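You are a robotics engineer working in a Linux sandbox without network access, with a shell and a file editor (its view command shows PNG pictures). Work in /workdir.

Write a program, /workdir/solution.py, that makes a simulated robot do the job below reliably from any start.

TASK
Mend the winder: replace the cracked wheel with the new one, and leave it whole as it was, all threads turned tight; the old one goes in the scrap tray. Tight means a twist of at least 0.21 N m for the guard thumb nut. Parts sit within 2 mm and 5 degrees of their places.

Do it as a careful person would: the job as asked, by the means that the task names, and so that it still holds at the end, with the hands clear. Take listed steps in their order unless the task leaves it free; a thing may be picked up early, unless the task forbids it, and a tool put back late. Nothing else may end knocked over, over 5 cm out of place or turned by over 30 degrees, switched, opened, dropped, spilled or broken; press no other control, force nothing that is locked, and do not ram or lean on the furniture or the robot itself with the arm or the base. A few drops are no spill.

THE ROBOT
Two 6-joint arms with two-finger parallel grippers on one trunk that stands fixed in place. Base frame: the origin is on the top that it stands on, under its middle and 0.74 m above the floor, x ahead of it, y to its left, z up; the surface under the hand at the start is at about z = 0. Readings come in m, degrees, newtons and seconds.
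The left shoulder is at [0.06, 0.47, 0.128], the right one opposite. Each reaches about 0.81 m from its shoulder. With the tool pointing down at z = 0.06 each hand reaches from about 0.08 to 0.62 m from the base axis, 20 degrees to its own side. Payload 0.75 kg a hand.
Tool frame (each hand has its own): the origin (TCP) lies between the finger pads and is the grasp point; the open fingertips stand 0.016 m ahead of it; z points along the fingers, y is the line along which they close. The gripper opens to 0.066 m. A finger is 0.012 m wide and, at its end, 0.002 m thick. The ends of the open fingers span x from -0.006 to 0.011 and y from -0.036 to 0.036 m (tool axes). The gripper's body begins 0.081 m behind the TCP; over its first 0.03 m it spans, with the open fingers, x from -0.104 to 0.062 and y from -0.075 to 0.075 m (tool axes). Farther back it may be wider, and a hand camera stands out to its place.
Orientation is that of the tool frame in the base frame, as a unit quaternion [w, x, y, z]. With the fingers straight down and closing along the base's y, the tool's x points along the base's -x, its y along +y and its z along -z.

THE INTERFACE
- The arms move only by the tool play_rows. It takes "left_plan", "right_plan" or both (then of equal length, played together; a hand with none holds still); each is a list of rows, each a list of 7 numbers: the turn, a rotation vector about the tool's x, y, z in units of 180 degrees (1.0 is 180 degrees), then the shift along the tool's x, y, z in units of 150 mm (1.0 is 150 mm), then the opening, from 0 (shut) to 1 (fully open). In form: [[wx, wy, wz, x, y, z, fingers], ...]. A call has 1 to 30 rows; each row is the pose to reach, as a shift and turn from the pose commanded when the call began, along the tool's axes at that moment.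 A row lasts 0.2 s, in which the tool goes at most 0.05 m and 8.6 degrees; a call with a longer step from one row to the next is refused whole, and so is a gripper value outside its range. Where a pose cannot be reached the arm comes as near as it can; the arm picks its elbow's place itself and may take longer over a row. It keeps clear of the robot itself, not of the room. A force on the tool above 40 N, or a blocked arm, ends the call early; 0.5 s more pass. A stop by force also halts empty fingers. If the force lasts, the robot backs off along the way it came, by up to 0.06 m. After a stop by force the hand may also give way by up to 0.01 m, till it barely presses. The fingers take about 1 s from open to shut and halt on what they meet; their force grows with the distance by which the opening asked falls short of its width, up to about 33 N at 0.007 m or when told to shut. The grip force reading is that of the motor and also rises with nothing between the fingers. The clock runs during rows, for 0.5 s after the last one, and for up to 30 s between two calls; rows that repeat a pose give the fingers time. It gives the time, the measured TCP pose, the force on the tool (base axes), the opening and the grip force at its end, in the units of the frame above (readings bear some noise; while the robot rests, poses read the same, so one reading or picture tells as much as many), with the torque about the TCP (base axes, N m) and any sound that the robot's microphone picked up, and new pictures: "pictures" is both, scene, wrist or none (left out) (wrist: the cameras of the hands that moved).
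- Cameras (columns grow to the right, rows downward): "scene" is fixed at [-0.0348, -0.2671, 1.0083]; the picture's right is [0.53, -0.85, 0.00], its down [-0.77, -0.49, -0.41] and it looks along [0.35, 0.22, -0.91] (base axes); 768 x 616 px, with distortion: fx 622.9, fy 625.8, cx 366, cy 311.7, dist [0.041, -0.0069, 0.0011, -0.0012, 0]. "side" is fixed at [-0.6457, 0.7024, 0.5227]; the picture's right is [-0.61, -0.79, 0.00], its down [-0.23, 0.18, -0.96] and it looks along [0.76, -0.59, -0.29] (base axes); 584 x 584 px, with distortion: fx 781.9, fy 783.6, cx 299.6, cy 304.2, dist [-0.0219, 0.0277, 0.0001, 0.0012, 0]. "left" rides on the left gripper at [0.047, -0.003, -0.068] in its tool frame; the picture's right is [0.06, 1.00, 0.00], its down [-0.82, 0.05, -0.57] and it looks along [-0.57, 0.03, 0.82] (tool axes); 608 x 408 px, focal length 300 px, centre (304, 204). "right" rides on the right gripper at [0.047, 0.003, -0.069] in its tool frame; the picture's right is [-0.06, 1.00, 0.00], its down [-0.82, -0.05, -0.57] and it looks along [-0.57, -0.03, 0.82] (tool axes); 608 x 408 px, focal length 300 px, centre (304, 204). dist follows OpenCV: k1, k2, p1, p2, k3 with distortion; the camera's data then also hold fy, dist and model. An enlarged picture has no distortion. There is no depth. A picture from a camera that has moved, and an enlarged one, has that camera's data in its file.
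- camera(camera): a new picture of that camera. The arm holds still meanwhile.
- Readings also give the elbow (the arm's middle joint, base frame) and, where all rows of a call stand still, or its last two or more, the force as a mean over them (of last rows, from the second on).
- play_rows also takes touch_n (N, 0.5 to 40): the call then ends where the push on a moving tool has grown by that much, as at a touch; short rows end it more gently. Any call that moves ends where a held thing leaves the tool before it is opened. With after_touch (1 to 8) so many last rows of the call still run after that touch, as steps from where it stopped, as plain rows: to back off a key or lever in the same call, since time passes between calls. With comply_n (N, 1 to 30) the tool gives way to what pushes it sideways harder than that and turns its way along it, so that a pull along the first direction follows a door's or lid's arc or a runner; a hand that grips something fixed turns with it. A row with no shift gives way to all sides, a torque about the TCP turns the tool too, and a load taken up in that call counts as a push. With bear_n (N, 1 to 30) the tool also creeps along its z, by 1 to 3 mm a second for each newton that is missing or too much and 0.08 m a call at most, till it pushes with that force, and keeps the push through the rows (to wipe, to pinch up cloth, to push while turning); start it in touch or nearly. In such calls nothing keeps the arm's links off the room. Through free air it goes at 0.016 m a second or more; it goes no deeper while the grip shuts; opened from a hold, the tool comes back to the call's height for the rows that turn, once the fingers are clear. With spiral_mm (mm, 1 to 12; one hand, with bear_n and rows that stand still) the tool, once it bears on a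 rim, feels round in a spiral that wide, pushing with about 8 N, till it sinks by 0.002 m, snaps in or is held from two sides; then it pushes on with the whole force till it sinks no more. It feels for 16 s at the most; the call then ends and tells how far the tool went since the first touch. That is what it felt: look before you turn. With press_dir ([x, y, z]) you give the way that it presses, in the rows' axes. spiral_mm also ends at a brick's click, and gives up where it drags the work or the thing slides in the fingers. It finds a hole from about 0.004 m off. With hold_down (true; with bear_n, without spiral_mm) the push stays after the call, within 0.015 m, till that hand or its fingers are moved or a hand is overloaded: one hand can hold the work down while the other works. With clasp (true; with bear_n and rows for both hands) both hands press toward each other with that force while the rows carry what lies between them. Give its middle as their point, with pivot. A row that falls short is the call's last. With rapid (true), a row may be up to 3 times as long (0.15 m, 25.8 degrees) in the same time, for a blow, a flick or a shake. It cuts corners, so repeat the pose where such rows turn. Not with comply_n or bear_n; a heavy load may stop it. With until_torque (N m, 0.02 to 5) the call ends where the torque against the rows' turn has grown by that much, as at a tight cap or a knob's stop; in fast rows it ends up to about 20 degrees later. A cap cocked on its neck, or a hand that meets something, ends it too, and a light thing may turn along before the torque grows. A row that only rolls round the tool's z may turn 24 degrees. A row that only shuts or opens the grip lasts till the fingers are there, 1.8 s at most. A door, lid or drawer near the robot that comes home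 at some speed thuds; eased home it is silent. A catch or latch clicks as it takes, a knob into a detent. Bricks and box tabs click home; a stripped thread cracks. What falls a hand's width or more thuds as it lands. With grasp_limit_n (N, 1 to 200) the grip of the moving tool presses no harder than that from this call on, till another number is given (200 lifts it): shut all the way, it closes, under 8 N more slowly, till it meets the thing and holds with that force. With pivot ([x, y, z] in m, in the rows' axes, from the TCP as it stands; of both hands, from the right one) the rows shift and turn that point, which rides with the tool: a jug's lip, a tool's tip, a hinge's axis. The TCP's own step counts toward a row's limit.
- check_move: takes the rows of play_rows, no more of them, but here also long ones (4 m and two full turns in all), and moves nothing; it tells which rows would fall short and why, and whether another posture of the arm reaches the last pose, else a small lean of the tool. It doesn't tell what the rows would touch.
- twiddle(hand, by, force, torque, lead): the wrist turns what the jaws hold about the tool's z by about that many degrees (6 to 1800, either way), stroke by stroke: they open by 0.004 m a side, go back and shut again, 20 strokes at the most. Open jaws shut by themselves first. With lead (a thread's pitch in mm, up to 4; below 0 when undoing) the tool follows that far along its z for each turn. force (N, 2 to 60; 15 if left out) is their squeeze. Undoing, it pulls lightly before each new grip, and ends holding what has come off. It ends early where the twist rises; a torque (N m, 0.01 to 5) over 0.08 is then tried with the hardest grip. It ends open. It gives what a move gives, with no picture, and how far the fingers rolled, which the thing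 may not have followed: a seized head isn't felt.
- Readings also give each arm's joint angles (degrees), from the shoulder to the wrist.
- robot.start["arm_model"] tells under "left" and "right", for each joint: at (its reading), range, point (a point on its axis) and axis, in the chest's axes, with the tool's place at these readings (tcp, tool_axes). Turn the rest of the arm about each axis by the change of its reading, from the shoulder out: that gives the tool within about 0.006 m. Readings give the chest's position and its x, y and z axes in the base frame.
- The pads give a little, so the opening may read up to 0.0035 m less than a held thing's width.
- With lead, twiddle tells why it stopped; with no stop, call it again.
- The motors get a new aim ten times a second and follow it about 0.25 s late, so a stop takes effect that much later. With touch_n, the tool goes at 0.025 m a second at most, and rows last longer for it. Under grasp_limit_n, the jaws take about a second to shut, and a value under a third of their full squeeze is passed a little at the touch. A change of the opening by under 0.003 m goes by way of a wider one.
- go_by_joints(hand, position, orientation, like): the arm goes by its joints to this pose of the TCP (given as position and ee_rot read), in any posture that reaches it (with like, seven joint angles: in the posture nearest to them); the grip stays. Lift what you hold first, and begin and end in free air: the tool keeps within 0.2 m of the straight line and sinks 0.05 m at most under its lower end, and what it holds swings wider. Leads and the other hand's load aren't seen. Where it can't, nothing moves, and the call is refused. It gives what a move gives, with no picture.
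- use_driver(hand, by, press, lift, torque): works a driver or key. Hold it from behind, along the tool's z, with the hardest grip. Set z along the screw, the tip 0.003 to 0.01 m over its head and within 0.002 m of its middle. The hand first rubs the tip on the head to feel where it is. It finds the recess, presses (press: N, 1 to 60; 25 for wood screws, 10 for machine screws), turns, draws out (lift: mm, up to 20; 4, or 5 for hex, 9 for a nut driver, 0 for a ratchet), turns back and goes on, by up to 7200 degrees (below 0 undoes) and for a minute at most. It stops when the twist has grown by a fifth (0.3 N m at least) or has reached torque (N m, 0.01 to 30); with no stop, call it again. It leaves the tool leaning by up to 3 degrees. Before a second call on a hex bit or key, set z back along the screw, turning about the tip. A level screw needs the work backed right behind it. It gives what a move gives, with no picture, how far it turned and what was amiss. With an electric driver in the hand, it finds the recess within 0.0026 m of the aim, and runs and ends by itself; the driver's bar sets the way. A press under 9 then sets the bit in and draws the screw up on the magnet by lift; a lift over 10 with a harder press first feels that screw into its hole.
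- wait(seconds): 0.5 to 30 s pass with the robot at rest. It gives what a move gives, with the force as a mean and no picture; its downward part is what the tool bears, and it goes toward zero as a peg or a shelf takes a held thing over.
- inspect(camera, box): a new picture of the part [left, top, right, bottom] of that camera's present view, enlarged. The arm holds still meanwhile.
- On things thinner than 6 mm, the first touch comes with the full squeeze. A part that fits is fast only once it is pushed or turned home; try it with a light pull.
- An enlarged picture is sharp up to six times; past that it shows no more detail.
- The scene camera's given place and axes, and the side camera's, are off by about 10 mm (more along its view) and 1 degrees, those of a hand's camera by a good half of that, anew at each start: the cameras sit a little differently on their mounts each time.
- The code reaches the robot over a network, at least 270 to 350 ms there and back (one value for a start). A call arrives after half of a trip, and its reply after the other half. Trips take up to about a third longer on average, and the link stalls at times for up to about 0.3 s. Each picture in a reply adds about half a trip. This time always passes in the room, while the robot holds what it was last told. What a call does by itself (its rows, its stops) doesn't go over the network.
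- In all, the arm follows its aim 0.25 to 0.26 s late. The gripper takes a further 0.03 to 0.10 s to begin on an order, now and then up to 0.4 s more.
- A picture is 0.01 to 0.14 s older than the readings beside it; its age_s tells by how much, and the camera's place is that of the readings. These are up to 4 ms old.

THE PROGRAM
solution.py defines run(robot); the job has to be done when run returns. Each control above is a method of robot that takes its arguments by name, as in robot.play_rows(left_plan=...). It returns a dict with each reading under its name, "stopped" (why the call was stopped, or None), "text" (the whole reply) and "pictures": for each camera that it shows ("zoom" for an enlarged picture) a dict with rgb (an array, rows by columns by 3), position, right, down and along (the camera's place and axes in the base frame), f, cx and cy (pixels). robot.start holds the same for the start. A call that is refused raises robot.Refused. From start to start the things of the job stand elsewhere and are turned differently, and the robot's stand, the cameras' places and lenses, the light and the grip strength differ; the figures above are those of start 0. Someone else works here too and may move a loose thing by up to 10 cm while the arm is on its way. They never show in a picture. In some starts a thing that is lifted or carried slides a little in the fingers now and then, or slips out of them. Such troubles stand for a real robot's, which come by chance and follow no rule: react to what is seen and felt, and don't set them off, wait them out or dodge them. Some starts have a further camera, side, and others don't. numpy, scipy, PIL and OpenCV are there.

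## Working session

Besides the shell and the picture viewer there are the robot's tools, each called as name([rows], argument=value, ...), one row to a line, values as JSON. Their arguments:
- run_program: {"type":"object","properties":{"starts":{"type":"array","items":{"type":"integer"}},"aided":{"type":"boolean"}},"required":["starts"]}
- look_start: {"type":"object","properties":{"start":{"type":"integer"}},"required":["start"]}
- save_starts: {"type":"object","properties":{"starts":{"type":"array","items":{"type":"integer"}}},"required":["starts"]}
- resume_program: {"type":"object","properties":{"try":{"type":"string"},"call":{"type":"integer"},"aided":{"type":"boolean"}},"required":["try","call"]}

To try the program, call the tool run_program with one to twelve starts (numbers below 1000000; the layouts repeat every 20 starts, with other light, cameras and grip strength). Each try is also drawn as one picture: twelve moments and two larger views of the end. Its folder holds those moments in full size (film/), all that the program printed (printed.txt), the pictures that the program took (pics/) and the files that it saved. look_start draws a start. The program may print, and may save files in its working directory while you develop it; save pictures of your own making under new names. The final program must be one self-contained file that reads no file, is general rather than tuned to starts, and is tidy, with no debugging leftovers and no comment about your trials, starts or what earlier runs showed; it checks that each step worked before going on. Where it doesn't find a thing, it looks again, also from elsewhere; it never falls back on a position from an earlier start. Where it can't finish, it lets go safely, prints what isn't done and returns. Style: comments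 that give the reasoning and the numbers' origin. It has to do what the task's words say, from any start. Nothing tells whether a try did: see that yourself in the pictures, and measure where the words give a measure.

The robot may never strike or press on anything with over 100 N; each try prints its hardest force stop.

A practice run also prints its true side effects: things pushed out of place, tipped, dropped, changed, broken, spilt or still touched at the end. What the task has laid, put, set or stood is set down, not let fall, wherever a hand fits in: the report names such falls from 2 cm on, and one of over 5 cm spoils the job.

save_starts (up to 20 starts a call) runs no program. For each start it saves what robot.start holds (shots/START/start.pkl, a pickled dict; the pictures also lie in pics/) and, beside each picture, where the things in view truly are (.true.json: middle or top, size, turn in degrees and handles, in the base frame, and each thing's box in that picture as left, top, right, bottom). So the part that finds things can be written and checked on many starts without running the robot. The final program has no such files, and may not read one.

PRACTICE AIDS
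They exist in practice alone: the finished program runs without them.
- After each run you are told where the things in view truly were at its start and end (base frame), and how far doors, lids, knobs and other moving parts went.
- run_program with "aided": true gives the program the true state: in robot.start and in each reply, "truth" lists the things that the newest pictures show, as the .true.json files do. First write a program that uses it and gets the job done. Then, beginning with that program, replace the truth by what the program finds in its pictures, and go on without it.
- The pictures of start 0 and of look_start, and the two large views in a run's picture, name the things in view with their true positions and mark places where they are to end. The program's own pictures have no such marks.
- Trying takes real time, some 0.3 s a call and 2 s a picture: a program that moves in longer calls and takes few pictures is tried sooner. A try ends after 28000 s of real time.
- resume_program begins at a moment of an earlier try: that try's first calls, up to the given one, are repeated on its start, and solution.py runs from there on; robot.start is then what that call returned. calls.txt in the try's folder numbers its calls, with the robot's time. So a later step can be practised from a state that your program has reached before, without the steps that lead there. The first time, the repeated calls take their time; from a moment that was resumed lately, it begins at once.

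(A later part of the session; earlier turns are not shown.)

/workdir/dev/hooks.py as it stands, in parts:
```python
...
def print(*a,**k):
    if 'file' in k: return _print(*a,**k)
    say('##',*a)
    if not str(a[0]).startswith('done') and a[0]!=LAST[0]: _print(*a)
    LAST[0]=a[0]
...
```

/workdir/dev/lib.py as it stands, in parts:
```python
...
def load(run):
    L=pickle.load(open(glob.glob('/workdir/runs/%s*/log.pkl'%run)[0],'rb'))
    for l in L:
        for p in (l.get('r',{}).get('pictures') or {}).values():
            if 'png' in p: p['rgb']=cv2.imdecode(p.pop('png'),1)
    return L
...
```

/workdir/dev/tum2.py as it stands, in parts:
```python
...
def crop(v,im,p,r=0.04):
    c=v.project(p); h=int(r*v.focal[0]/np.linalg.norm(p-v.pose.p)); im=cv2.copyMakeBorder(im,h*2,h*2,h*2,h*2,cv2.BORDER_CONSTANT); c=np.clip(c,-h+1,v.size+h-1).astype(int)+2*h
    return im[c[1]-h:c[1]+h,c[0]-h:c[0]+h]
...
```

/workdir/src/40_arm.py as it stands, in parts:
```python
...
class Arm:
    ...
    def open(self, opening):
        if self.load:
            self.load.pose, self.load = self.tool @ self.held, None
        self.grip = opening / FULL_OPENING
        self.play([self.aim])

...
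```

run_program(starts=[300,301,303,305,306,307,309,310,311,313,315,317], aided=true)

```text
start 300: the program ran to its end; ended at 1486 s after 982 calls; force stops 0; side effects: none; picture: runs/047_start300/film.png
truly, at the start (base frame, m): new wheel middle [0.298, 0.292, 0.007], turned 17.0 degrees; wheel guard middle [0.295, 0.08, 0.059], turned -90.0 degrees; guard thumb nut middle [0.295, 0.08, 0.079], turned -90.0 degrees; scrap tray top [0.275, -0.16, 0.004], turned -90.0 degrees; scrap tray middle [0.275, -0.16, 0.013], turned -90.0 degrees; leaflet middle [0.547, 0.097, 0.133], turned -87.0 degrees
truly, at the end (base frame, m): new wheel middle [0.298, 0.292, 0.007], turned 17.0 degrees; wheel guard middle [0.295, 0.079, 0.059], turned -88.0 degrees; guard thumb nut middle [0.123, 0.657, 0.015], turned 100.0 degrees; cracked wheel middle [0.295, 0.08, 0.058], turned -90.0 degrees; scrap tray top [0.275, -0.16, 0.004], turned -90.0 degrees; flask cup middle [0.615, -0.46, 0.232], turned -90.0 degrees; vacuum flask middle [0.615, -0.46, 0.127], turned -90.0 degrees; scrap tray middle [0.275, -0.16, 0.013], turned -90.0 degrees; calculator middle [0.565, 0.62, 0.01], turned -100.0 degrees
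fell [11 22 87] t93 t0 ok 100 +89
the thumb nut slipped out of the fingers; trying again
fell [-106   33   15] t90 ok 189 +80
the left arm fell short; trying again
fell [-172  577   15] t90 FAILED 269
stopped, as the thumb nut can't be grasped. Not done: drops
real s 1847

start 301: the program ran to its end; ended at 288 s after 200 calls; force stops 0; side effects: none; picture: runs/047_start301/film.png
truly, at the start (base frame, m): new wheel middle [0.414, 0.244, 0.007], turned 178.0 degrees; wheel guard middle [0.295, -0.02, 0.059], turned -90.0 degrees; guard thumb nut middle [0.295, -0.02, 0.079], turned -90.0 degrees; scrap tray top [0.275, -0.26, 0.004], turned -90.0 degrees; leaflet middle [0.473, -0.075, 0.133], turned -84.0 degrees; scrap tray middle [0.275, -0.26, 0.013], turned -90.0 degrees
truly, at the end (base frame, m): new wheel middle [0.414, 0.244, 0.007], turned 178.0 degrees; wheel guard middle [0.295, -0.02, 0.059], turned -90.0 degrees; guard thumb nut middle [0.357, -0.07, 0.008], turned -144.0 degrees; scrap tray top [0.275, -0.26, 0.004], turned -90.0 degrees; scrap tray middle [0.275, -0.26, 0.013], turned -90.0 degrees; flask cup middle [0.615, -0.56, 0.232], turned -90.0 degrees; vacuum flask middle [0.615, -0.56, 0.127], turned -90.0 degrees; calculator middle [0.565, 0.52, 0.01], turned -100.0 degrees
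there is no room for the right hand; trying again
fell [ 62 -50   8] t180 FAILED 103
stopped, as the thumb nut can't be grasped. Not done: drops
real s 276

start 303: the program ran to its end; ended at 938 s after 648 calls; force stops 0; side effects: none; picture: runs/047_start303/film.png
truly, at the start (base frame, m): new wheel middle [0.318, 0.226, 0.007], turned 122.0 degrees; wheel guard middle [0.245, 0.08, 0.059], turned -90.0 degrees; guard thumb nut middle [0.245, 0.08, 0.079], turned -90.0 degrees; scrap tray top [0.225, -0.16, 0.004], turned -90.0 degrees; scrap tray middle [0.225, -0.16, 0.013], turned -90.0 degrees; leaflet middle [0.499, 0.126, 0.133], turned -81.0 degrees
truly, at the end (base frame, m): new wheel middle [0.318, 0.226, 0.007], turned 122.0 degrees; wheel guard middle [0.245, 0.08, 0.059], turned -89.0 degrees; guard thumb nut middle [0.245, 0.08, 0.079], turned 19.0 degrees; scrap tray top [0.225, -0.16, 0.004], turned -90.0 degrees; flask cup middle [0.565, -0.46, 0.232], turned -90.0 degrees; vacuum flask middle [0.565, -0.46, 0.127], turned -90.0 degrees; leaflet middle [0.499, 0.126, 0.133], turned -81.0 degrees; scrap tray middle [0.225, -0.16, 0.013], turned -90.0 degrees
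fell [-24   9  87] t93 t0 ok 110 +89
fell [-130  -11    8] t0 ok 199 +35
fell [126 -95  15] t90 t0 ok 234 +140
the nut bears 0.33 N m
fell [-101  -76    8] t180 t90 t0 374 +271
real s 933

start 305: the program ran to its end; ended at 985 s after 653 calls; force stops 0; side effects: none; picture: runs/047_start305/film.png
truly, at the start (base frame, m): new wheel middle [0.158, 0.1, 0.007], turned 173.0 degrees; wheel guard middle [0.295, 0.03, 0.059], turned -90.0 degrees; guard thumb nut middle [0.295, 0.03, 0.079], turned -90.0 degrees; scrap tray top [0.275, -0.21, 0.004], turned -90.0 degrees; leaflet middle [0.513, -0.011, 0.133], turned -76.0 degrees; scrap tray middle [0.275, -0.21, 0.013], turned -90.0 degrees
truly, at the end (base frame, m): new wheel middle [0.158, 0.1, 0.007], turned 173.0 degrees; wheel guard middle [0.295, 0.029, 0.059], turned -91.0 degrees; guard thumb nut middle [0.295, 0.03, 0.079], turned -158.0 degrees; scrap tray top [0.275, -0.21, 0.004], turned -90.0 degrees; flask cup middle [0.615, -0.51, 0.232], turned -90.0 degrees; scrap tray middle [0.275, -0.21, 0.013], turned -90.0 degrees; vacuum flask middle [0.615, -0.51, 0.127], turned -90.0 degrees
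fell [-15  13  80] t0 ok 107 +67
fell [-68   9   8] t180 U t90 t0 ok 174 +187
fell [ 88 -84  15] t90 t0 ok 361 +106
the nut bears 0.34 N m
fell [13 39 61] t90 t0 467 +182
real s 941

start 306: the program ran to its end; ended at 1530 s after 1038 calls; force stops 0; side effects: none; picture: runs/047_start306/film.png
truly, at the start (base frame, m): new wheel middle [0.317, -0.029, 0.007], turned -109.0 degrees; wheel guard middle [0.195, 0.03, 0.059], turned -90.0 degrees; guard thumb nut middle [0.195, 0.03, 0.079], turned -90.0 degrees; scrap tray top [0.175, -0.21, 0.004], turned -90.0 degrees; leaflet middle [0.475, 0.009, 0.133], turned -89.0 degrees; scrap tray middle [0.175, -0.21, 0.013], turned -90.0 degrees; flask cup middle [0.515, -0.51, 0.232], turned -90.0 degrees
truly, at the end (base frame, m): new wheel middle [0.317, -0.029, 0.007], turned -109.0 degrees; wheel guard middle [0.196, 0.03, 0.059], turned -89.0 degrees; guard thumb nut middle [0.195, 0.03, 0.079], turned -35.0 degrees; scrap tray top [0.175, -0.21, 0.004], turned -90.0 degrees; flask cup middle [0.515, -0.51, 0.232], turned -90.0 degrees; vacuum flask middle [0.515, -0.51, 0.127], turned -90.0 degrees; scrap tray middle [0.175, -0.21, 0.013], turned -90.0 degrees
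fell [ 20 -30  61] t90 t180 U t90 t0 ok 95 +320
the thumb nut slipped out of the fingers; trying again
fell [-69 -14   8] t180 U t90 ok 415 +173
fell [192 283  15] t90 t0 ok 588 +89
the nut bears 0.53 N m
fell [ 36 -24  61] t90 t180 t90 t0 677 +357
real s 1451

start 307: the program ran to its end; ended at 387 s after 298 calls; force stops 0; side effects: none; picture: runs/047_start307/film.png
truly, at the start (base frame, m): new wheel middle [0.226, 0.306, 0.007], turned -112.0 degrees; wheel guard middle [0.145, 0.08, 0.059], turned -90.0 degrees; guard thumb nut middle [0.145, 0.08, 0.079], turned -90.0 degrees; scrap tray top [0.125, -0.16, 0.004], turned -90.0 degrees; flask cup middle [0.465, -0.46, 0.232], turned -90.0 degrees; vacuum flask middle [0.465, -0.46, 0.127], turned -90.0 degrees; leaflet middle [0.372, 0.101, 0.133], turned -90.0 degrees
truly, at the end (base frame, m): new wheel middle [0.226, 0.306, 0.007], turned -112.0 degrees; wheel guard middle [0.145, 0.08, 0.059], turned -90.0 degrees; guard thumb nut middle [0.019, 0.166, 0.015], turned -9.0 degrees; scrap tray top [0.125, -0.16, 0.004], turned -90.0 degrees; flask cup middle [0.465, -0.46, 0.232], turned -90.0 degrees; vacuum flask middle [0.465, -0.46, 0.127], turned -90.0 degrees; leaflet middle [0.372, 0.101, 0.133], turned -90.0 degrees; scrap tray middle [0.125, -0.16, 0.013], turned -90.0 degrees
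fell [-23   9  80] t0 ok 106 +42
there is no room for the left hand; trying again
fell [115 139   8] t180 U t90 FAILED 148
stopped, as the left arm fell short. Not done: drops
the hand can't withdraw, as the left arm fell short
real s 391

start 309: the program ran to its end; ended at 1293 s after 943 calls; force stops 0; side effects: none; picture: runs/047_start309/film.png
truly, at the start (base frame, m): new wheel middle [0.32, 0.323, 0.007], turned -133.0 degrees; wheel guard middle [0.245, 0.08, 0.059], turned -90.0 degrees; guard thumb nut middle [0.245, 0.08, 0.079], turned -90.0 degrees; scrap tray top [0.225, -0.16, 0.004], turned -90.0 degrees; leaflet middle [0.473, 0.049, 0.133], turned -101.0 degrees; scrap tray middle [0.225, -0.16, 0.013], turned -90.0 degrees; calculator middle [0.515, 0.62, 0.01], turned -100.0 degrees
truly, at the end (base frame, m): new wheel middle [0.32, 0.323, 0.007], turned -133.0 degrees; wheel guard middle [0.245, 0.08, 0.059], turned -91.0 degrees; guard thumb nut middle [0.245, 0.08, 0.079], turned -62.0 degrees; scrap tray top [0.225, -0.16, 0.004], turned -90.0 degrees; flask cup middle [0.565, -0.46, 0.232], turned -90.0 degrees; vacuum flask middle [0.565, -0.46, 0.127], turned -90.0 degrees; scrap tray middle [0.225, -0.16, 0.013], turned -90.0 degrees; calculator middle [0.515, 0.62, 0.01], turned -100.0 degrees
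the thumb nut slipped out of the fingers; trying again
fell [124  70  15] t90 t180 U t90 t0 ok 84 +226
fell [ 36 -23  61] t90 t90 t180 U t90 t0 ok 310 +288
fell [ -6 -25  80] t0 ok 598 +45
the nut bears 0.41 N m
fell [-90 -32   8] t180 t90 t0 643 +297
real s 1186

start 310: the program ran to its end; ended at 945 s after 639 calls; force stops 0; side effects: none; picture: runs/047_start310/film.png
truly, at the start (base frame, m): new wheel middle [0.151, -0.029, 0.007], turned 154.0 degrees; wheel guard middle [0.245, 0.03, 0.059], turned -90.0 degrees; guard thumb nut middle [0.245, 0.03, 0.079], turned -90.0 degrees; scrap tray top [0.225, -0.21, 0.004], turned -90.0 degrees; leaflet middle [0.504, -0.057, 0.133], turned -91.0 degrees; scrap tray middle [0.225, -0.21, 0.013], turned -90.0 degrees; flask cup middle [0.565, -0.51, 0.232], turned -90.0 degrees; vacuum flask middle [0.565, -0.51, 0.127], turned -90.0 degrees
truly, at the end (base frame, m): new wheel middle [0.151, -0.029, 0.007], turned 154.0 degrees; wheel guard middle [0.245, 0.03, 0.059], turned -90.0 degrees; guard thumb nut middle [0.245, 0.03, 0.079], turned 90.0 degrees; scrap tray top [0.225, -0.21, 0.004], turned -90.0 degrees; flask cup middle [0.565, -0.51, 0.232], turned -90.0 degrees; vacuum flask middle [0.565, -0.51, 0.127], turned -90.0 degrees; scrap tray middle [0.225, -0.21, 0.013], turned -90.0 degrees
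the thumb nut slipped out of the fingers; trying again
fell [137 -75   8] t180 U t90 t0 ok 113 +204
fell [26 28 61] t90 ok 317 +88
fell [20 68 54] t0 ok 405 +37
the nut bears 0.35 N m
fell [-272 -349   15] t90 t0 442 +193
real s 908

start 311: the program ran to its end; ended at 627 s after 400 calls; force stops 0; side effects: none; picture: runs/047_start311/film.png
truly, at the start (base frame, m): new wheel middle [0.234, 0.3, 0.007], turned -132.0 degrees; wheel guard middle [0.245, -0.02, 0.059], turned -90.0 degrees; guard thumb nut middle [0.245, -0.02, 0.079], turned -90.0 degrees; scrap tray top [0.225, -0.26, 0.004], turned -90.0 degrees; leaflet middle [0.512, 0.096, 0.133], turned -95.0 degrees; scrap tray middle [0.225, -0.26, 0.013], turned -90.0 degrees
truly, at the end (base frame, m): new wheel middle [0.234, 0.3, 0.007], turned -132.0 degrees; wheel guard middle [0.245, -0.02, 0.059], turned -90.0 degrees; guard thumb nut middle [0.245, -0.02, 0.079], turned -111.0 degrees; scrap tray top [0.225, -0.26, 0.004], turned -90.0 degrees; flask cup middle [0.565, -0.56, 0.232], turned -90.0 degrees; vacuum flask middle [0.565, -0.56, 0.127], turned -90.0 degrees; scrap tray middle [0.225, -0.26, 0.013], turned -90.0 degrees; calculator middle [0.515, 0.52, 0.01], turned -100.0 degrees
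the thumb nut slipped out of the fingers; trying again
fell [ 0  0 87] t0 ok 99 +82
fell [-4 68 54] t0 ok 181 +47
fell [-46 -12  54] t0 ok 228 +39
the nut bears 0.46 N m
fell [ 116 -120    8] t0 267 +129
real s 568

start 313: the program ran to its end; ended at 1129 s after 691 calls; force stops 0; side effects: none; picture: runs/047_start313/film.png
truly, at the start (base frame, m): new wheel middle [0.182, 0.314, 0.007], turned 111.0 degrees; wheel guard middle [0.195, 0.03, 0.059], turned -90.0 degrees; guard thumb nut middle [0.195, 0.03, 0.079], turned -90.0 degrees; scrap tray top [0.175, -0.21, 0.004], turned -90.0 degrees; leaflet middle [0.404, 0.014, 0.133], turned -79.0 degrees; scrap tray middle [0.175, -0.21, 0.013], turned -90.0 degrees; calculator middle [0.465, 0.57, 0.01], turned -100.0 degrees
truly, at the end (base frame, m): new wheel middle [0.182, 0.314, 0.007], turned 111.0 degrees; wheel guard middle [0.195, 0.03, 0.059], turned -90.0 degrees; guard thumb nut middle [0.283, 0.076, 0.015], turned -78.0 degrees; scrap tray top [0.175, -0.21, 0.004], turned -90.0 degrees; flask cup middle [0.515, -0.51, 0.232], turned -90.0 degrees; vacuum flask middle [0.515, -0.51, 0.127], turned -90.0 degrees; calculator middle [0.465, 0.57, 0.01], turned -100.0 degrees; scrap tray middle [0.175, -0.21, 0.013], turned -90.0 degrees
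fell [-177  102    8] t0 ok 87 +35
fell [-180  150    8] t0 ok 122 +48
there is no room for the left hand; trying again
there is no room for the right hand; trying again
there is no room for the left hand; trying again
fell [88 46 15] t90 FAILED 170
stopped, as the thumb nut can't be grasped. Not done: drops
real s 1351

start 315: the program ran to its end; ended at 1625 s after 1253 calls; force stops 0; side effects: none; picture: runs/047_start315/film.png
truly, at the start (base frame, m): new wheel middle [0.15, 0.278, 0.007], turned -144.0 degrees; wheel guard middle [0.145, 0.08, 0.059], turned -90.0 degrees; guard thumb nut middle [0.145, 0.08, 0.079], turned -90.0 degrees; scrap tray top [0.125, -0.16, 0.004], turned -90.0 degrees; flask cup middle [0.465, -0.46, 0.232], turned -90.0 degrees; vacuum flask middle [0.465, -0.46, 0.127], turned -90.0 degrees; leaflet middle [0.373, 0.154, 0.133], turned -85.0 degrees; calculator middle [0.415, 0.62, 0.01], turned -100.0 degrees
truly, at the end (base frame, m): new wheel middle [0.15, 0.278, 0.007], turned -144.0 degrees; wheel guard middle [0.145, 0.08, 0.059], turned -95.0 degrees; guard thumb nut middle [0.059, 0.131, 0.015], turned -52.0 degrees; scrap tray top [0.125, -0.162, 0.004], turned -91.0 degrees; flask cup middle [0.465, -0.46, 0.232], turned -90.0 degrees; vacuum flask middle [0.465, -0.46, 0.127], turned -90.0 degrees; leaflet middle [0.373, 0.154, 0.133], turned -85.0 degrees; calculator middle [0.415, 0.62, 0.01], turned -100.0 degrees; scrap tray middle [0.125, -0.162, 0.013], turned -91.0 degrees
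fell [  23 -159    8] t180 U t90 t0 ok 87 +169
fell [ 35 -28  54] t180 U t90 t0 ok 256 +155
fell [-99  43   8] t0 ok 411 +36
the thumb nut slipped out of the fingers; trying again
there is no room for the left hand; trying again
the left hand is caught on something; trying again
fell [19 -9 80] t0 t180 t90 t180 t90 stale t90 t90 FAILED 447
stopped, as the thumb nut doesn't get to its place. Not done: drops
real s 1549

start 317: the program ran to its end; ended at 618 s after 377 calls; force stops 0; side effects: none; picture: runs/047_start317/film.png
truly, at the start (base frame, m): new wheel middle [0.289, 0.222, 0.007], turned -102.0 degrees; wheel guard middle [0.195, -0.02, 0.059], turned -90.0 degrees; guard thumb nut middle [0.195, -0.02, 0.079], turned -90.0 degrees; scrap tray top [0.175, -0.26, 0.004], turned -90.0 degrees; leaflet middle [0.371, -0.068, 0.133], turned -85.0 degrees; scrap tray middle [0.175, -0.26, 0.013], turned -90.0 degrees; flask cup middle [0.515, -0.56, 0.232], turned -90.0 degrees
truly, at the end (base frame, m): new wheel middle [0.289, 0.222, 0.007], turned -102.0 degrees; wheel guard middle [0.195, -0.02, 0.059], turned -89.0 degrees; guard thumb nut middle [0.195, -0.02, 0.079], turned -136.0 degrees; scrap tray top [0.175, -0.26, 0.004], turned -90.0 degrees; flask cup middle [0.515, -0.56, 0.232], turned -90.0 degrees; vacuum flask middle [0.515, -0.56, 0.127], turned -90.0 degrees; scrap tray middle [0.175, -0.26, 0.013], turned -90.0 degrees; leaflet middle [0.371, -0.068, 0.133], turned -85.0 degrees
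fell [-24  -7  80] t0 ok 91 +47
fell [-12  49  54] t0 ok 138 +62
fell [-21 -10  80] t0 ok 200 +43
the nut bears 0.38 N m
fell [34 30 54] t0 243 +130
real s 568
```

```bash
cd /workdir && python3 dev/tr.py 047:307 225 300 m | cut -c1-170 | tail -70; tail -8 runs/047_start307/trace.txt | cut -c1-520
```

```text
226 l travel>go p -126 146 51 lag -3 -3 7 F -1 -5 -2 o28.5 
227 l lower>nudge p -132 149 48 lag -5 4 3 F 0 -3 1 o28.5 
228 l lower>nudge p -132 150 44 lag -3 5 0 F 0 -1 3 o28.5 
229 l lower>nudge p -131 151 37 lag -2 5 -2 F 0 1 2 o28.5 
230 l lower>nudge p -131 148 32 lag -1 4 -1 F 0 -1 2 o28.5 
231 l lower>nudge p -129 151 30 lag 0 6 -2 F 0 -4 1 o28.5 
232 l sink>shift p -130 150 20 lag -2 6 -1 F -1 -1 -2 o28.5 stopped in row 5 (left hand):
233 l put_down>open p -129 152 20 lag -1 6 0 F 0 1 0 o46.3 
234 l rise>go p -126 153 73 lag -2 4 0 F 0 0 -3 o46.3 
235 nut 1.00 [-128 149 15] t1 ERR [-1 -1 -1] tt 180
236 l pick>open p -126 153 74 lag -3 -1 6 F 0 0 -3 o66.1 
239 l travel>go p -134 146 69 lag -3 -1 5 F -1 -1 2 o66.1 
240 nut 0.99 [-137 145 16] t0 ERR [-10 -5 0] tt 180
241 l grasp>open p -134 146 69 lag 0 6 -1 F 1 0 2 o46.0 
243 l centre>nudge p -138 151 67 lag 0 5 -1 F 4 2 -1 o46.0 
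244 l centre>nudge p -143 149 67 lag -5 2 1 F 3 3 1 o46.0 
245 l lower>nudge p -147 147 64 lag -5 1 1 F 1 1 2 o46.0 
246 l lower>nudge p -144 146 59 lag -2 3 -2 F -1 -1 3 o46.0 
247 l lower>nudge p -144 147 53 lag -1 4 -3 F -1 0 2 o46.0 
248 l lower>nudge p -143 148 47 lag 0 5 -3 F -1 0 2 o46.0 
249 l lower>nudge p -142 147 40 lag 0 5 -3 F -2 0 4 o46.0 
250 l lower>nudge p -141 147 37 lag -1 6 -2 F -2 -1 4 o46.0 
251 nut 0.98 [-136 147 15] t1 ERR [-9 -3 0] tt 180
252 l centre>nudge p -143 149 36 lag -3 6 -2 F -2 -1 1 o46.0 
253 l lower>nudge p -142 150 31 lag -2 7 -1 F -1 -1 3 o46.0 
254 l lower>nudge p -143 150 25 lag -2 6 -2 F 0 -1 3 o46.0 
255 l lower>nudge p -142 150 20 lag -1 6 -2 F -1 -1 3 o46.0 
256 l lower>nudge p -142 150 17 lag -1 6 -3 F 0 1 2 o46.0 
257 nut 1.00 [-136 148 15] t1 ERR [-9 -2 -1] tt 180
258 l shut_on>open p -141 150 17 lag -1 5 -2 F 0 1 6 o28.5 
259 l rise>go p -137 149 52 lag -2 5 -1 F 0 0 -4 o28.5 
280 l travel>go p -127 95 56 lag -4 1 5 F -1 -5 -3 o28.1 
281 l lower>nudge p -129 97 54 lag -1 3 2 F 0 -1 3 o28.1 
282 l lower>nudge p -128 98 49 lag 0 5 -2 F 1 -2 3 o28.1 
283 l lower>nudge p -128 98 42 lag -1 5 -3 F 0 -2 3 o28.1 
284 l lower>nudge p -128 98 36 lag -2 4 -3 F 2 -2 3 o28.1 
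285 l lower>nudge p -129 98 35 lag -2 4 -2 F 0 -1 3 o28.1 
286 l sink>shift p -129 95 27 lag -2 4 -3 F -1 -3 -3 o28.1 stopped in row 5 (left hand):
287 l sink>shift p -129 94 27 lag -2 7 0 F -1 -2 -3 o28.1 stopped in row 3 (left hand):
288 l put_down>open p -128 97 24 lag -2 8 0 F 1 -2 -6 o45.9 
289 l rise>go p -125 96 72 lag -2 5 3 F -3 0 -4 o45.9 left hand out of reach, approached
## laid [-126   86   15] 90
291 l pick>open p -126 96 72 lag -2 5 3 F 0 -1 -2 o66.0 
## there is no room for the left hand; trying again
295 l back_off>open p -126 96 72 lag -2 5 3 F -1 -1 -1 o66.0 
296 l rise>go p -126 97 74 lag -2 5 3 F -2 0 -4 o66.0 left hand out of reach, approached
## stopped, as the left arm fell short. Not done: drops
297 l back_off>open p -126 97 74 lag -2 5 3 F -2 0 -4 o66.0 
298 l rise>go p -126 97 76 lag -2 5 3 F -2 1 -4 o66.0 left hand out of reach, approached
## the hand can't withdraw, as the left arm fell short
 294    check tool_to_grasp>best_of>blocked left hand would fall short: row 1,..10 (row 1: the arm can't take that pose from this posture; short by 0.007 m and 5.0 degrees; another pos
## there is no room for the left hand; trying again
 295 l   384 bring>back_off>open 1 p -125.5 96.3 71.6 lag -2 5 3 F -1.0 -1.1 -1.3 M 0.05 o 66.0 
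 296 l   385 back_off>rise>go 3 p -126.1 97.3 74.0 lag -2 5 3 F -1.8 0.1 -4.1 M 0.05 o 66.0  left hand out of reach, approached as far as the arm can: row 1 (row 1: the arm can't take that pose from this posture; short by 0.008 m and 0.0 degrees)
## stopped, as the left arm fell short. Not done: drops
 297 l   386 withdraw>back_off>open 1 p -126.1 97.0 74.3 lag -2 5 3 F -2.2 -0.4 -3.9 M 0.01 o 66.0 
 298 l   387 back_off>rise>go 7 p -126.3 97.3 76.4 lag -2 5 3 F -2.4 0.6 -3.9 M 0.03 o 66.0  left hand out of reach, approached as far as the arm can: row 1 (row 1: the arm can't take that pose from this posture; short by 0.007 m and 0.0 degrees)
## the hand can't withdraw, as the left arm fell short
```

View /workdir/runs/047_start307/film.png

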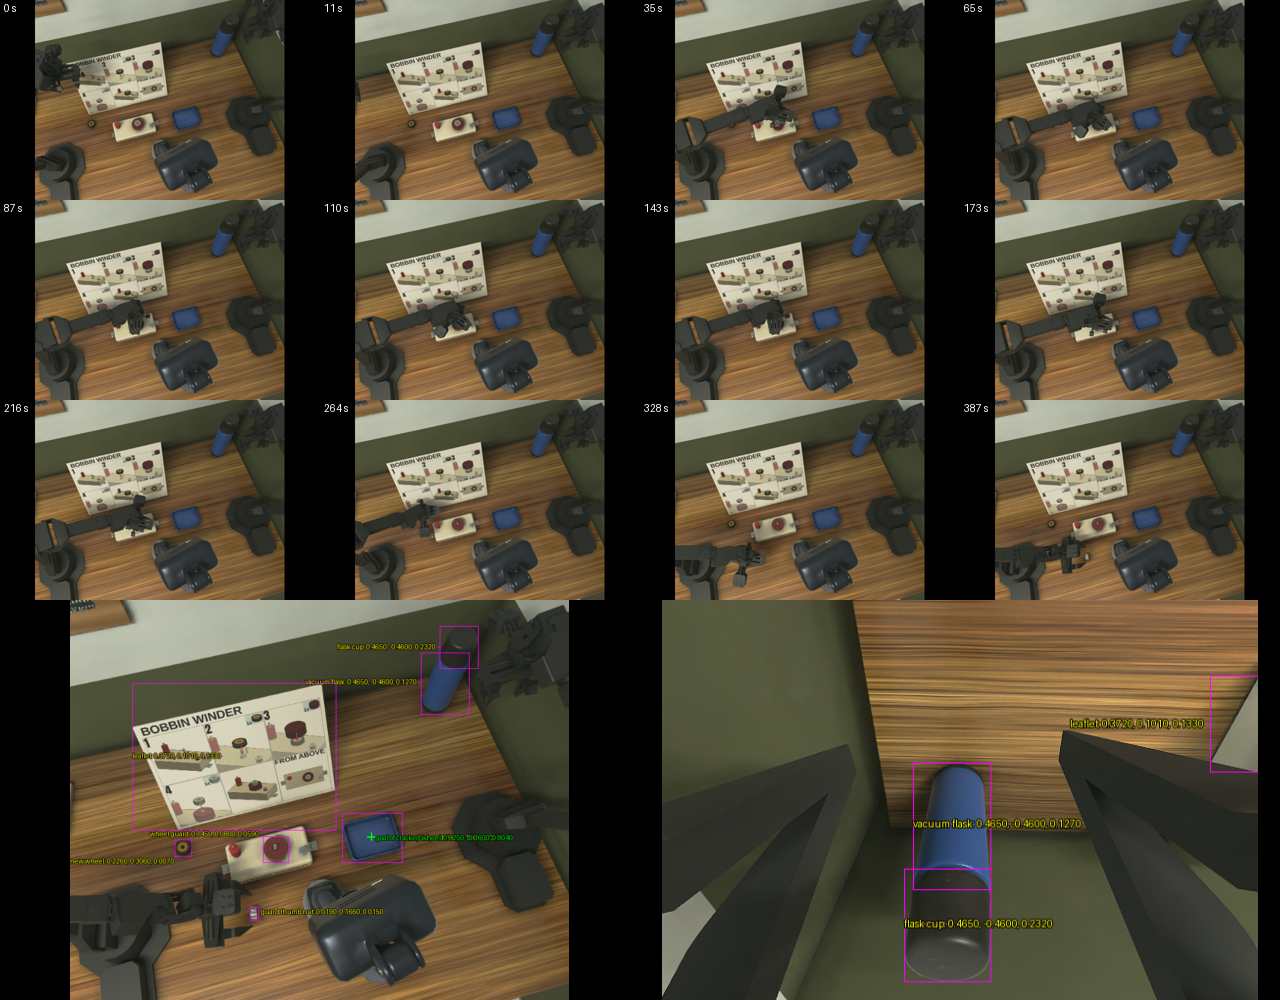

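```bash
cd /workdir && cat > /tmp/j.py <<'EOF'
import pickle,sys,numpy as np
from scipy.spatial.transform import Rotation
L=pickle.load(open('runs/%s/log.pkl'%sys.argv[1],'rb')); sd=sys.argv[2]
print([j for j in L[0]['r']['arm_model'][sd]['range']])
for l in L:
    if int(sys.argv[3])<=l['n']<=int(sys.argv[4]):
        r=l['r']
        if l['call']=='play_rows':
            w,x,y,z=r[sd+'_ee_rot']; R=Rotation.from_quat([x,y,z,w]).as_matrix()
            print(l['n'],l['where'],r[sd+'_joint angles'],np.round(r[sd+'_position'],3),np.round(R[:,2],2))
        elif l['call']=='check_move': print(l['n'],l['where'],__import__('re').sub(r'(\d+, )+',lambda m:m[0].split()[0]+'..',r['text'])[:230].replace('\n',' '))
EOF
python3 /tmp/j.py 047_start307 left 277 298; python3 dev/tr.py 047:300 269 330 m | cut -c1-150 | head -40; grep -c . runs/047_start300/trace.txt; grep "^##" runs/047_start300/trace.txt | uniq -c | tail
```

```text
[[-175.0, 175.0], [-104.0, 70.0], [0.0, 0.0], [2.0, 178.0], [-175.0, 175.0], [-105.0, 126.0], [-175.0, 175.0]]
277 put_down>travel>blocked left hand would fall short: row 20,..21 (row 20: the arm can't take that pose from this posture; short by 0.005 m and 0.0 degrees; another posture of the arm reaches the last pose)
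278 put_down>travel>blocked left hand would fall short: row 20,..21 (row 20: the arm can't take that pose from this posture; short by 0.005 m and 0.0 degrees; another posture of the arm reaches the last pose)
279 put_down>travel>blocked every row is in reach
280 put_down>travel>go [99.6, -14.7, 0.0, 157.8, 16.2, -8.7, -18.1] [0.018 0.169 0.053] [-0.08 -0.71 -0.7 ]
281 put_down>lower>nudge [99.3, -14.3, 0.0, 158.8, 8.0, -10.8, -10.1] [0.017 0.171 0.051] [-0.09 -0.72 -0.69]
282 put_down>lower>nudge [99.0, -13.3, 0.0, 159.2, 7.0, -11.8, -9.5] [0.018 0.173 0.046] [-0.09 -0.71 -0.7 ]
283 put_down>lower>nudge [98.9, -11.5, 0.0, 159.4, 5.3, -13.3, -7.9] [0.018 0.173 0.04 ] [-0.09 -0.71 -0.7 ]
284 put_down>lower>nudge [99.5, -9.5, 0.0, 159.7, 7.8, -15.7, -9.2] [0.018 0.172 0.033] [-0.08 -0.71 -0.7 ]
285 put_down>lower>nudge [98.7, -9.3, 0.0, 159.7, 1.8, -15.7, -4.3] [0.017 0.173 0.032] [-0.1 -0.7 -0.7]
286 put_down>sink>shift [98.6, -5.8, 0.0, 160.0, 1.9, -20.1, -4.2] [0.016 0.17  0.024] [-0.1  -0.71 -0.69]
287 put_down>sink>shift [98.6, -5.6, 0.0, 159.9, 1.8, -20.5, -4.1] [0.016 0.169 0.024] [-0.1  -0.71 -0.69]
288 put_down_nearby>put_down>open [98.6, -5.6, 0.0, 159.9, 2.0, -19.3, -4.2] [0.017 0.172 0.021] [-0.09 -0.7  -0.71]
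289 put_down>rise>go [98.5, -19.1, 0.0, 156.7, 26.8, -3.0, -29.9] [0.02  0.17  0.069] [-0.08 -0.7  -0.71]
291 bring>pick>open [98.5, -19.2, 0.0, 156.6, 27.4, -2.6, -30.0] [0.02  0.171 0.069] [-0.08 -0.7  -0.71]
292 tool_to_grasp>best_of>blocked left hand would fall short: row 1,..9 (row 1: the arm can't take that pose from this posture; short by 0.007 m and 6.0 degrees; another posture of the arm reaches the last pose)
293 tool_to_grasp>best_of>blocked left hand would fall short: row 1,..10 (row 1: the arm can't take that pose from this posture; short by 0.007 m and 5.0 degrees; another posture of the arm reaches the last pose)
294 tool_to_grasp>best_of>blocked left hand would fall short: row 1,..10 (row 1: the arm can't take that pose from this posture; short by 0.007 m and 5.0 degrees; another posture of the arm reaches the last pose)
295 bring>back_off>open [98.5, -19.2, 0.0, 156.6, 27.4, -2.6, -30.0] [0.02  0.171 0.069] [-0.08 -0.7  -0.71]
296 back_off>rise>go [98.3, -20.0, 0.0, 156.5, 27.1, -1.5, -30.1] [0.019 0.172 0.071] [-0.09 -0.7  -0.71]
297 withdraw>back_off>open [98.3, -20.0, 0.0, 156.5, 27.7, -1.5, -30.3] [0.019 0.172 0.071] [-0.09 -0.7  -0.71]
298 back_off>rise>go [98.1, -20.5, 0.0, 156.3, 28.2, -0.9, -31.3] [0.019 0.172 0.074] [-0.09 -0.7  -0.71]
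269 nut 0.96 [-153 51 48] t2 ERR [2 0 0] tt 2 held [1 0 6]
272 l travel>go p -3 -16 135 lag 1 -3 7 F 1 -1 2 o28.6 
273 l drops>shift p -2 -18 130 lag 2 2 -4 F -4 7 -1 o34.2 
274 l drops>open p -2 -18 130 lag 0 -1 1 F 0 0 0 o65.9 
## fell [-172  577   15] 90
278 l travel>go p -6 363 305 lag 1 -2 1 F 0 0 -3 o65.9 
279 l travel>go p -6 363 306 lag -2 2 5 F 0 0 -3 o65.9 
295 l travel>go p -5 364 308 lag -2 2 4 F 2 -1 2 o65.9 
296 l lookouts>go p -18 194 328 lag -2 1 2 F -3 3 -5 o65.9 
304 T  thumb nut 0.48 at [-5 -2 78] t40 y108 ERR [ 167 -579 62] true 90 10.0
306 T  thumb nut 0.36 at [ 22 -17 87] t90 y104 ERR [ 194 -594 72] true 90 10.0
307 l pick>open p -18 193 329 lag 0 0 2 F -2 1 -2 o65.9 
310 l travel>go p 20 -14 144 lag 0 2 1 F -5 7 -1 o65.9 
311 winder 0.94 
312 T  thumb nut 0.39 at [ 14 -22 109] t90 y96 ERR [ 186 -599 94] true 90 10.0
315 l travel>go p -6 363 304 lag 2 -2 1 F 0 0 -4 o65.9 
1204
      1 ## fell [11 22 87] 93
      1 ## laid [-146   -4    8] 0
      1 ## fell [-106   33   15] 90
      1 ## the thumb nut slipped out of the fingers; trying again
      1 ## fell [-172  577   15] 90
      1 ## the left arm fell short; trying again
      1 ## stopped, as the thumb nut can't be grasped. Not done: drops
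```

```bash
cd /workdir && python3 dev/tr.py 047:315 447 1260 | cut -c1-130 | grep -v "^[0-9]* nut 0\.[45]" | head -120
```

```text
## fell [19 -9 80] 0
459 nut 0.68 [18 -11 90] t1 ERR [-1 -2 2] tt 0
466 nut 0.94 [18 -9 87] t0 ERR [-1 0 -1] tt 0
479 nut 0.97 [18 -9 87] t0 ERR [0 0 -1] tt 0
484 nut 0.96 [18 -9 87] t0 ERR [-1 0 -1] tt 0
485 l shut_on>open p 18 -9 92 lag -1 4 -4 F 0 -2 6 o28.6 
## the thumb nut slipped out of the fingers; trying again
504 T  thumb nut 0.51 at [ 35 -15 61] t90 y158 ERR [ 0 -1 0] true 90 157.0
511 T  thumb nut 0.72 at [ 36 -15 65] t90 y156 ERR [ 1 -1 4] true 90 157.0
522 T  thumb nut 0.73 at [ 37 -15 65] t90 y158 ERR [ 2 -1 4] true 90 157.0
527 T  thumb nut 0.71 at [ 36 -15 61] t90 y156 ERR [ 1 -1 -0] true 90 157.0
529 l shut_on>open p 34 -14 68 lag -2 5 -7 F 0 1 5 o28.6 
## laid [-142  127    8] 180
551 nut 0.95 [-144 126 14] t0 ERR [-2 -1 -2] tt 180
561 nut 0.99 [-145 126 15] t1 ERR [-3 -1 -1] tt 180
565 nut 0.92 [-145 126 14] t1 ERR [-3 -1 -1] tt 180
566 l shut_on>open p -145 126 19 lag 0 7 -4 F 0 -2 5 o28.2 
573 guard 0.65 [0 0 72] t0 ERR [0 0 0] tt 0
595 nut 0.94 [0 1 87] t1 ERR [0 1 -1] tt 180
598 l shut_on>open p 1 2 93 lag 0 0 -1 F -2 6 0 o28.6 
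## the thumb nut slipped out of the fingers; trying again
611 nut 1.00 [-88 43 17] t0 ERR [0 1 1] tt 180
617 nut 0.71 [-101 41 18] t0 ERR [-13 -1 3] tt 180
622 nut 0.99 [-101 40 14] t1 ERR [-13 -2 -2] tt 180
632 nut 1.00 [-101 41 14] t1 ERR [-13 -1 -2] tt 180
636 nut 1.00 [-101 41 13] t2 ERR [-13 -1 -2] tt 180
637 l shut_on>open p -107 43 16 lag 0 5 -5 F -1 -1 1 o28.8 
## laid [-65 107  15] 90
673 T  thumb nut 0.63 at [-64 107 20] t90 y134 ERR [ 1 -0 5] true 90 137.0
678 T  thumb nut 0.55 at [-65 108 15] t90 y138 ERR [-0 1 0] true 90 137.0
689 T  thumb nut 0.58 at [-68 107 18] t90 y136 ERR [-3 0 3] true 90 137.0
694 T  thumb nut 0.52 at [-69 107 18] t90 y134 ERR [-4 0 3] true 90 137.0
696 l shut_on>open p -68 109 24 lag 1 2 0 F 0 5 5 o29.8 
## laid [ 61 194   8] 180
715 nut 1.00 [64 197 15] t0 ERR [3 3 -1] tt 180
726 nut 0.99 [64 196 16] t0 ERR [3 2 0] tt 180
730 nut 1.00 [63 196 15] t0 ERR [2 2 0] tt 180
731 l shut_on>open p 64 197 20 lag 2 4 -2 F -1 0 7 o28.0 
## the thumb nut slipped out of the fingers; trying again
738 nut 0.65 [61 203 18] t1 ERR [5 0 2] tt 180
743 nut 1.00 [60 206 15] t0 ERR [4 2 0] tt 180
753 nut 0.99 [59 206 15] t0 ERR [3 3 0] tt 180
757 nut 0.93 [59 205 16] t0 ERR [3 2 0] tt 180
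758 l shut_on>open p 58 206 20 lag 1 4 -2 F 0 2 3 o28.6 
765 guard 0.65 [0 0 72] t0 ERR [0 0 0] tt 0
788 nut 0.94 [0 0 87] t1 ERR [0 0 -1] tt 180
790 l shut_on>open p -1 -1 92 lag 0 2 0 F 0 -1 2 o28.9 
805 nut 0.99 [-139 80 14] t0 ERR [-3 -1 -1] tt 180
817 nut 0.99 [-134 89 12] t0 ERR [2 8 -4] tt 180
839 nut 1.00 [-135 90 10] t2 ERR [1 9 -5] tt 180
843 nut 1.00 [-136 90 10] t2 ERR [0 9 -5] tt 180
844 l shut_on>open p -130 94 14 lag 2 9 -4 F -1 0 3 o28.2 
## laid [-139   30   15] 90
## there is no room for the left hand; trying again
889 T  thumb nut 0.57 at [-140 32 15] t90 y166 ERR [-2 2 0] true 90 22.0
901 T  thumb nut 0.64 at [-152 29 19] t90 y164 ERR [-13 -1 4] true 90 22.0
908 T  thumb nut 0.63 at [-153 28 19] t90 y164 ERR [-14 -2 4] true 90 22.0
919 T  thumb nut 0.61 at [-152 28 15] t90 y164 ERR [-13 -2 -0] true 90 22.0
924 T  thumb nut 0.62 at [-151 28 15] t90 y164 ERR [-12 -2 -0] true 90 22.0
929 l shut_on>open p -158 32 19 lag 3 6 -3 F -1 1 2 o28.4 
## laid [-126   64    9] 177
950 nut 0.97 [-130 62 14] t0
955 nut 0.95 [-129 62 15] t0
966 nut 0.98 [-129 62 15] t0
970 nut 0.94 [-130 62 15] t1
971 l shut_on>open p -130 62 20 lag 3 12 -2 F 0 -1 8 o28.7 
978 guard 0.64 [0 0 72] t0 ERR [0 0 0] tt 0
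1000 nut 0.94 [0 0 87] t1 ERR [0 1 -1] tt 180
1003 l shut_on>open p 0 -3 96 lag 3 4 3 F -1 2 0 o27.8 
1018 nut 0.97 [-99 49 14] t0 ERR [-2 0 -2] tt 180
1042 nut 0.99 [-99 48 14] t0 ERR [-2 -1 -1] tt 180
1067 nut 0.96 [-100 48 15] t0 ERR [-3 -1 -1] tt 180
1071 nut 0.93 [-100 48 15] t0 ERR [-3 -1 0] tt 180
1072 l shut_on>open p -101 48 20 lag 2 15 -5 F 0 -3 9 o28.8 
1086 nut 1.00 [92 -9 13] t0 ERR [1 3 -3] tt 180
1091 nut 1.00 [92 -10 14] t0 ERR [1 2 -1] tt 180
1103 nut 0.99 [91 -11 15] t0 ERR [0 1 -1] tt 180
## the left hand is caught on something; trying again
1113 nut 0.96 [92 -10 14] t0 ERR [1 2 -1] tt 180
1124 nut 0.98 [92 -10 14] t0 ERR [0 2 -1] tt 180
1128 nut 1.00 [91 -10 15] t0 ERR [0 2 -1] tt 180
1129 l shut_on>open p 91 -10 19 lag 4 16 -8 F 1 -1 6 o28.8 
1144 nut 0.93 [-138 131 15] t0
1149 nut 1.00 [-152 134 16] t1
1154 nut 1.00 [-152 134 14] t1
1164 nut 0.98 [-152 134 13] t2
## the left hand is caught on something; trying again
1174 nut 0.67 [-146 128 14] t0
1184 nut 1.00 [-145 129 12] t1
1190 nut 1.00 [-144 129 12] t2
1191 l shut_on>open p -152 128 15 lag 4 16 -5 F 0 -1 2 o28.2 
## laid [ 90 128  15] 90
1209 T  thumb nut 0.63 at [ 92 130 21] t84 y112 ERR [2 2 6] true 90 115.0
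1215 T  thumb nut 0.65 at [ 93 131 21] t90 y114 ERR [3 3 6] true 90 115.0
1227 T  thumb nut 0.59 at [ 92 130 17] t90 y114 ERR [2 2 2] true 90 115.0
1233 T  thumb nut 0.68 at [ 92 130 17] t90 y114 ERR [2 2 2] true 90 115.0
1234 l shut_on>open p 92 129 24 lag 5 15 -3 F 0 0 4 o15.0 
## laid [-86  51  15] 90
## stopped, as the thumb nut doesn't get to its place. Not done: drops
```

```bash
cd /workdir && cat src/10_geometry.py | sed -n 1,100p && sed -n 1,24p src/30_things.py && cat dev/ed.py
```

```text
# ---------------------------------------------------------------- geometry

UP = np.array([0.0, 0.0, 1.0])
FINGERS_DOWN = np.diag([-1.0, 1.0, -1.0])


class Trouble(Exception):
    """A step that didn't work and that the step itself can't put right."""


class Mishap(Trouble):
    """A slip or a miss, after which the step can be begun again."""


class OutOfReach(Mishap):
    """A pose that the arm can't take, or can't get to."""


def turn(rotvec):
    return Rotation.from_rotvec(rotvec).as_matrix()


def rotvec_of(axes):
    return Rotation.from_matrix(axes).as_rotvec()


def spin(degrees):
    return turn(UP * np.radians(degrees))


def unit(v):
    return v / np.maximum(np.linalg.norm(v, axis=-1, keepdims=True), 1e-12)


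def across(v):
    """Length of the horizontal part."""
    return np.hypot(v[..., 0], v[..., 1])


def bearing(v):
    return np.degrees(np.arctan2(v[1], v[0]))


def wrap(degrees):
    return (degrees + 180) % 360 - 180


def angle_between(a, b):
    return np.degrees(np.arccos(np.clip(unit(a) @ unit(b), -1, 1)))


def swing(a, b):
    """The smallest turn that takes direction a to direction b."""
    return turn(unit(np.cross(a, b)) * np.radians(angle_between(a, b)))


def at_height(p, z):
    return np.array([p[0], p[1], z])


def circle(radius, z=0.0, count=12):
    a = np.arange(count) * 2 * np.pi / count
    return np.c_[radius * np.cos(a), radius * np.sin(a), np.full(count, z)]


def grid(xs, ys, z=0.0):
    return np.array(np.meshgrid(xs, ys, z, indexing="ij")).reshape(3, -1).T


class Pose:
    """A frame: its origin p and its axes, the columns of R."""

    def __init__(self, p=(0, 0, 0), R=np.eye(3)):
        self.p, self.R = np.array(p, float), np.array(R, float)

    def __matmul__(self, other):
        return Pose(self.out(other.p), self.R @ other.R)

    def inverse(self):
        return Pose(-self.R.T @ self.p, self.R.T)

    def out(self, points):
        return np.asarray(points) @ self.R.T + self.p

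    def into(self, points):
        return (np.asarray(points) - self.p) @ self.R

    def shifted(self, by):
        return Pose(self.p + by, self.R)


def upright(R):
    """These tool axes, swung till the fingers point straight down."""
    return swing(R[:, 2], -UP) @ R


def pointing_down(p, yaw, lean=0):
    """A pose of the tool. It leans about the fingers' closing line; a lean above 0 takes the camera's side down."""
    return Pose(p, spin(yaw) @ FINGERS_DOWN @ turn([0, -np.radians(lean), 0]))


# ---------------------------------------------------------------- the things
# Sizes are measured from enlarged pictures. The winder's frame lies on the
# bench under the spindle, with y toward the spool. The leaflet's lies in
# the middle of its footprint, with x away from its printed face.

BODY_X, BODY_Y, BODY_TOP, BODY_ROUNDING = (-0.0475, 0.0475), (-0.0798, 0.120), 0.0472, 0.009
SPOOL, SPOOL_RADIUS, SPOOL_TOP = (0.020, 0.0951), 0.0119, 0.0866
BOBBIN, BOBBIN_RADIUS, BOBBIN_TOP = (-0.020, -0.062), 0.0099, 0.0627
SPINDLE_TIP, PITCH, THREAD_TRAVEL = 0.0925, 0.00125, 0.0075
WALL_Y = -0.65  # the winder is screwed to the bench, and the bench stands in a corner
SEARCHED_X, SEARCHED_Y = (-0.44, 0.28), (-0.52, 0.65)  # the bench, less the hand's width along the walls
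TRAY_X, TRAY_Y, TRAY_RIM, TRAY_WALL, TRAY_FLOOR = (-0.05, 0.05), (-0.065, 0.065), 0.025, 0.007, 0.004
LEAFLET_FOOT, LEAFLET_END, LEAFLET_RIDGE, LEAFLET_LEAN = 0.0965, 0.21, 0.265, 0.14
LEAFLET_FACE = unit(np.array([-LEAFLET_RIDGE, 0, LEAFLET_LEAN]))


def border(xs, ys, z, grow=0.0):
    """Points round a rectangle that is grown by that much."""
    (x0, x1), (y0, y1) = np.add(xs, (-grow, grow)), np.add(ys, (-grow, grow))
    return np.vstack([grid((x0, x1), np.linspace(y0, y1, 9), z), grid(np.linspace(x0, x1, 6)[1:-1], (y0, y1), z)])


def winder_outline(eye):
def sub(p,a,b,n=1):
    p='/workdir/'+p; s=open(p).read(); assert a in s,(p,a); assert n==0 or s.count(a)==n,(s.count(a),a); open(p,'w').write(s.replace(a,b))
def between(p,a,b,new):
    p='/workdir/'+p; s=open(p).read(); i=s.index(a); j=s.index(b,i) if b else len(s); open(p,'w').write(s[:i]+new+s[j:])
```

```bash
cd /workdir && python3 - <<'EOF'
from PIL import Image
a=Image.open('runs/047_start301/film.png').crop((70,600,570,1000)); b=Image.open('runs/047_start313/film.png').crop((70,600,570,1000))
m=Image.new('RGB',(1000,400)); m.paste(a,(0,0)); m.paste(b,(500,0)); m.resize((1500,600)).save('view/m.jpg')
EOF
```

```text
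(no output)
```

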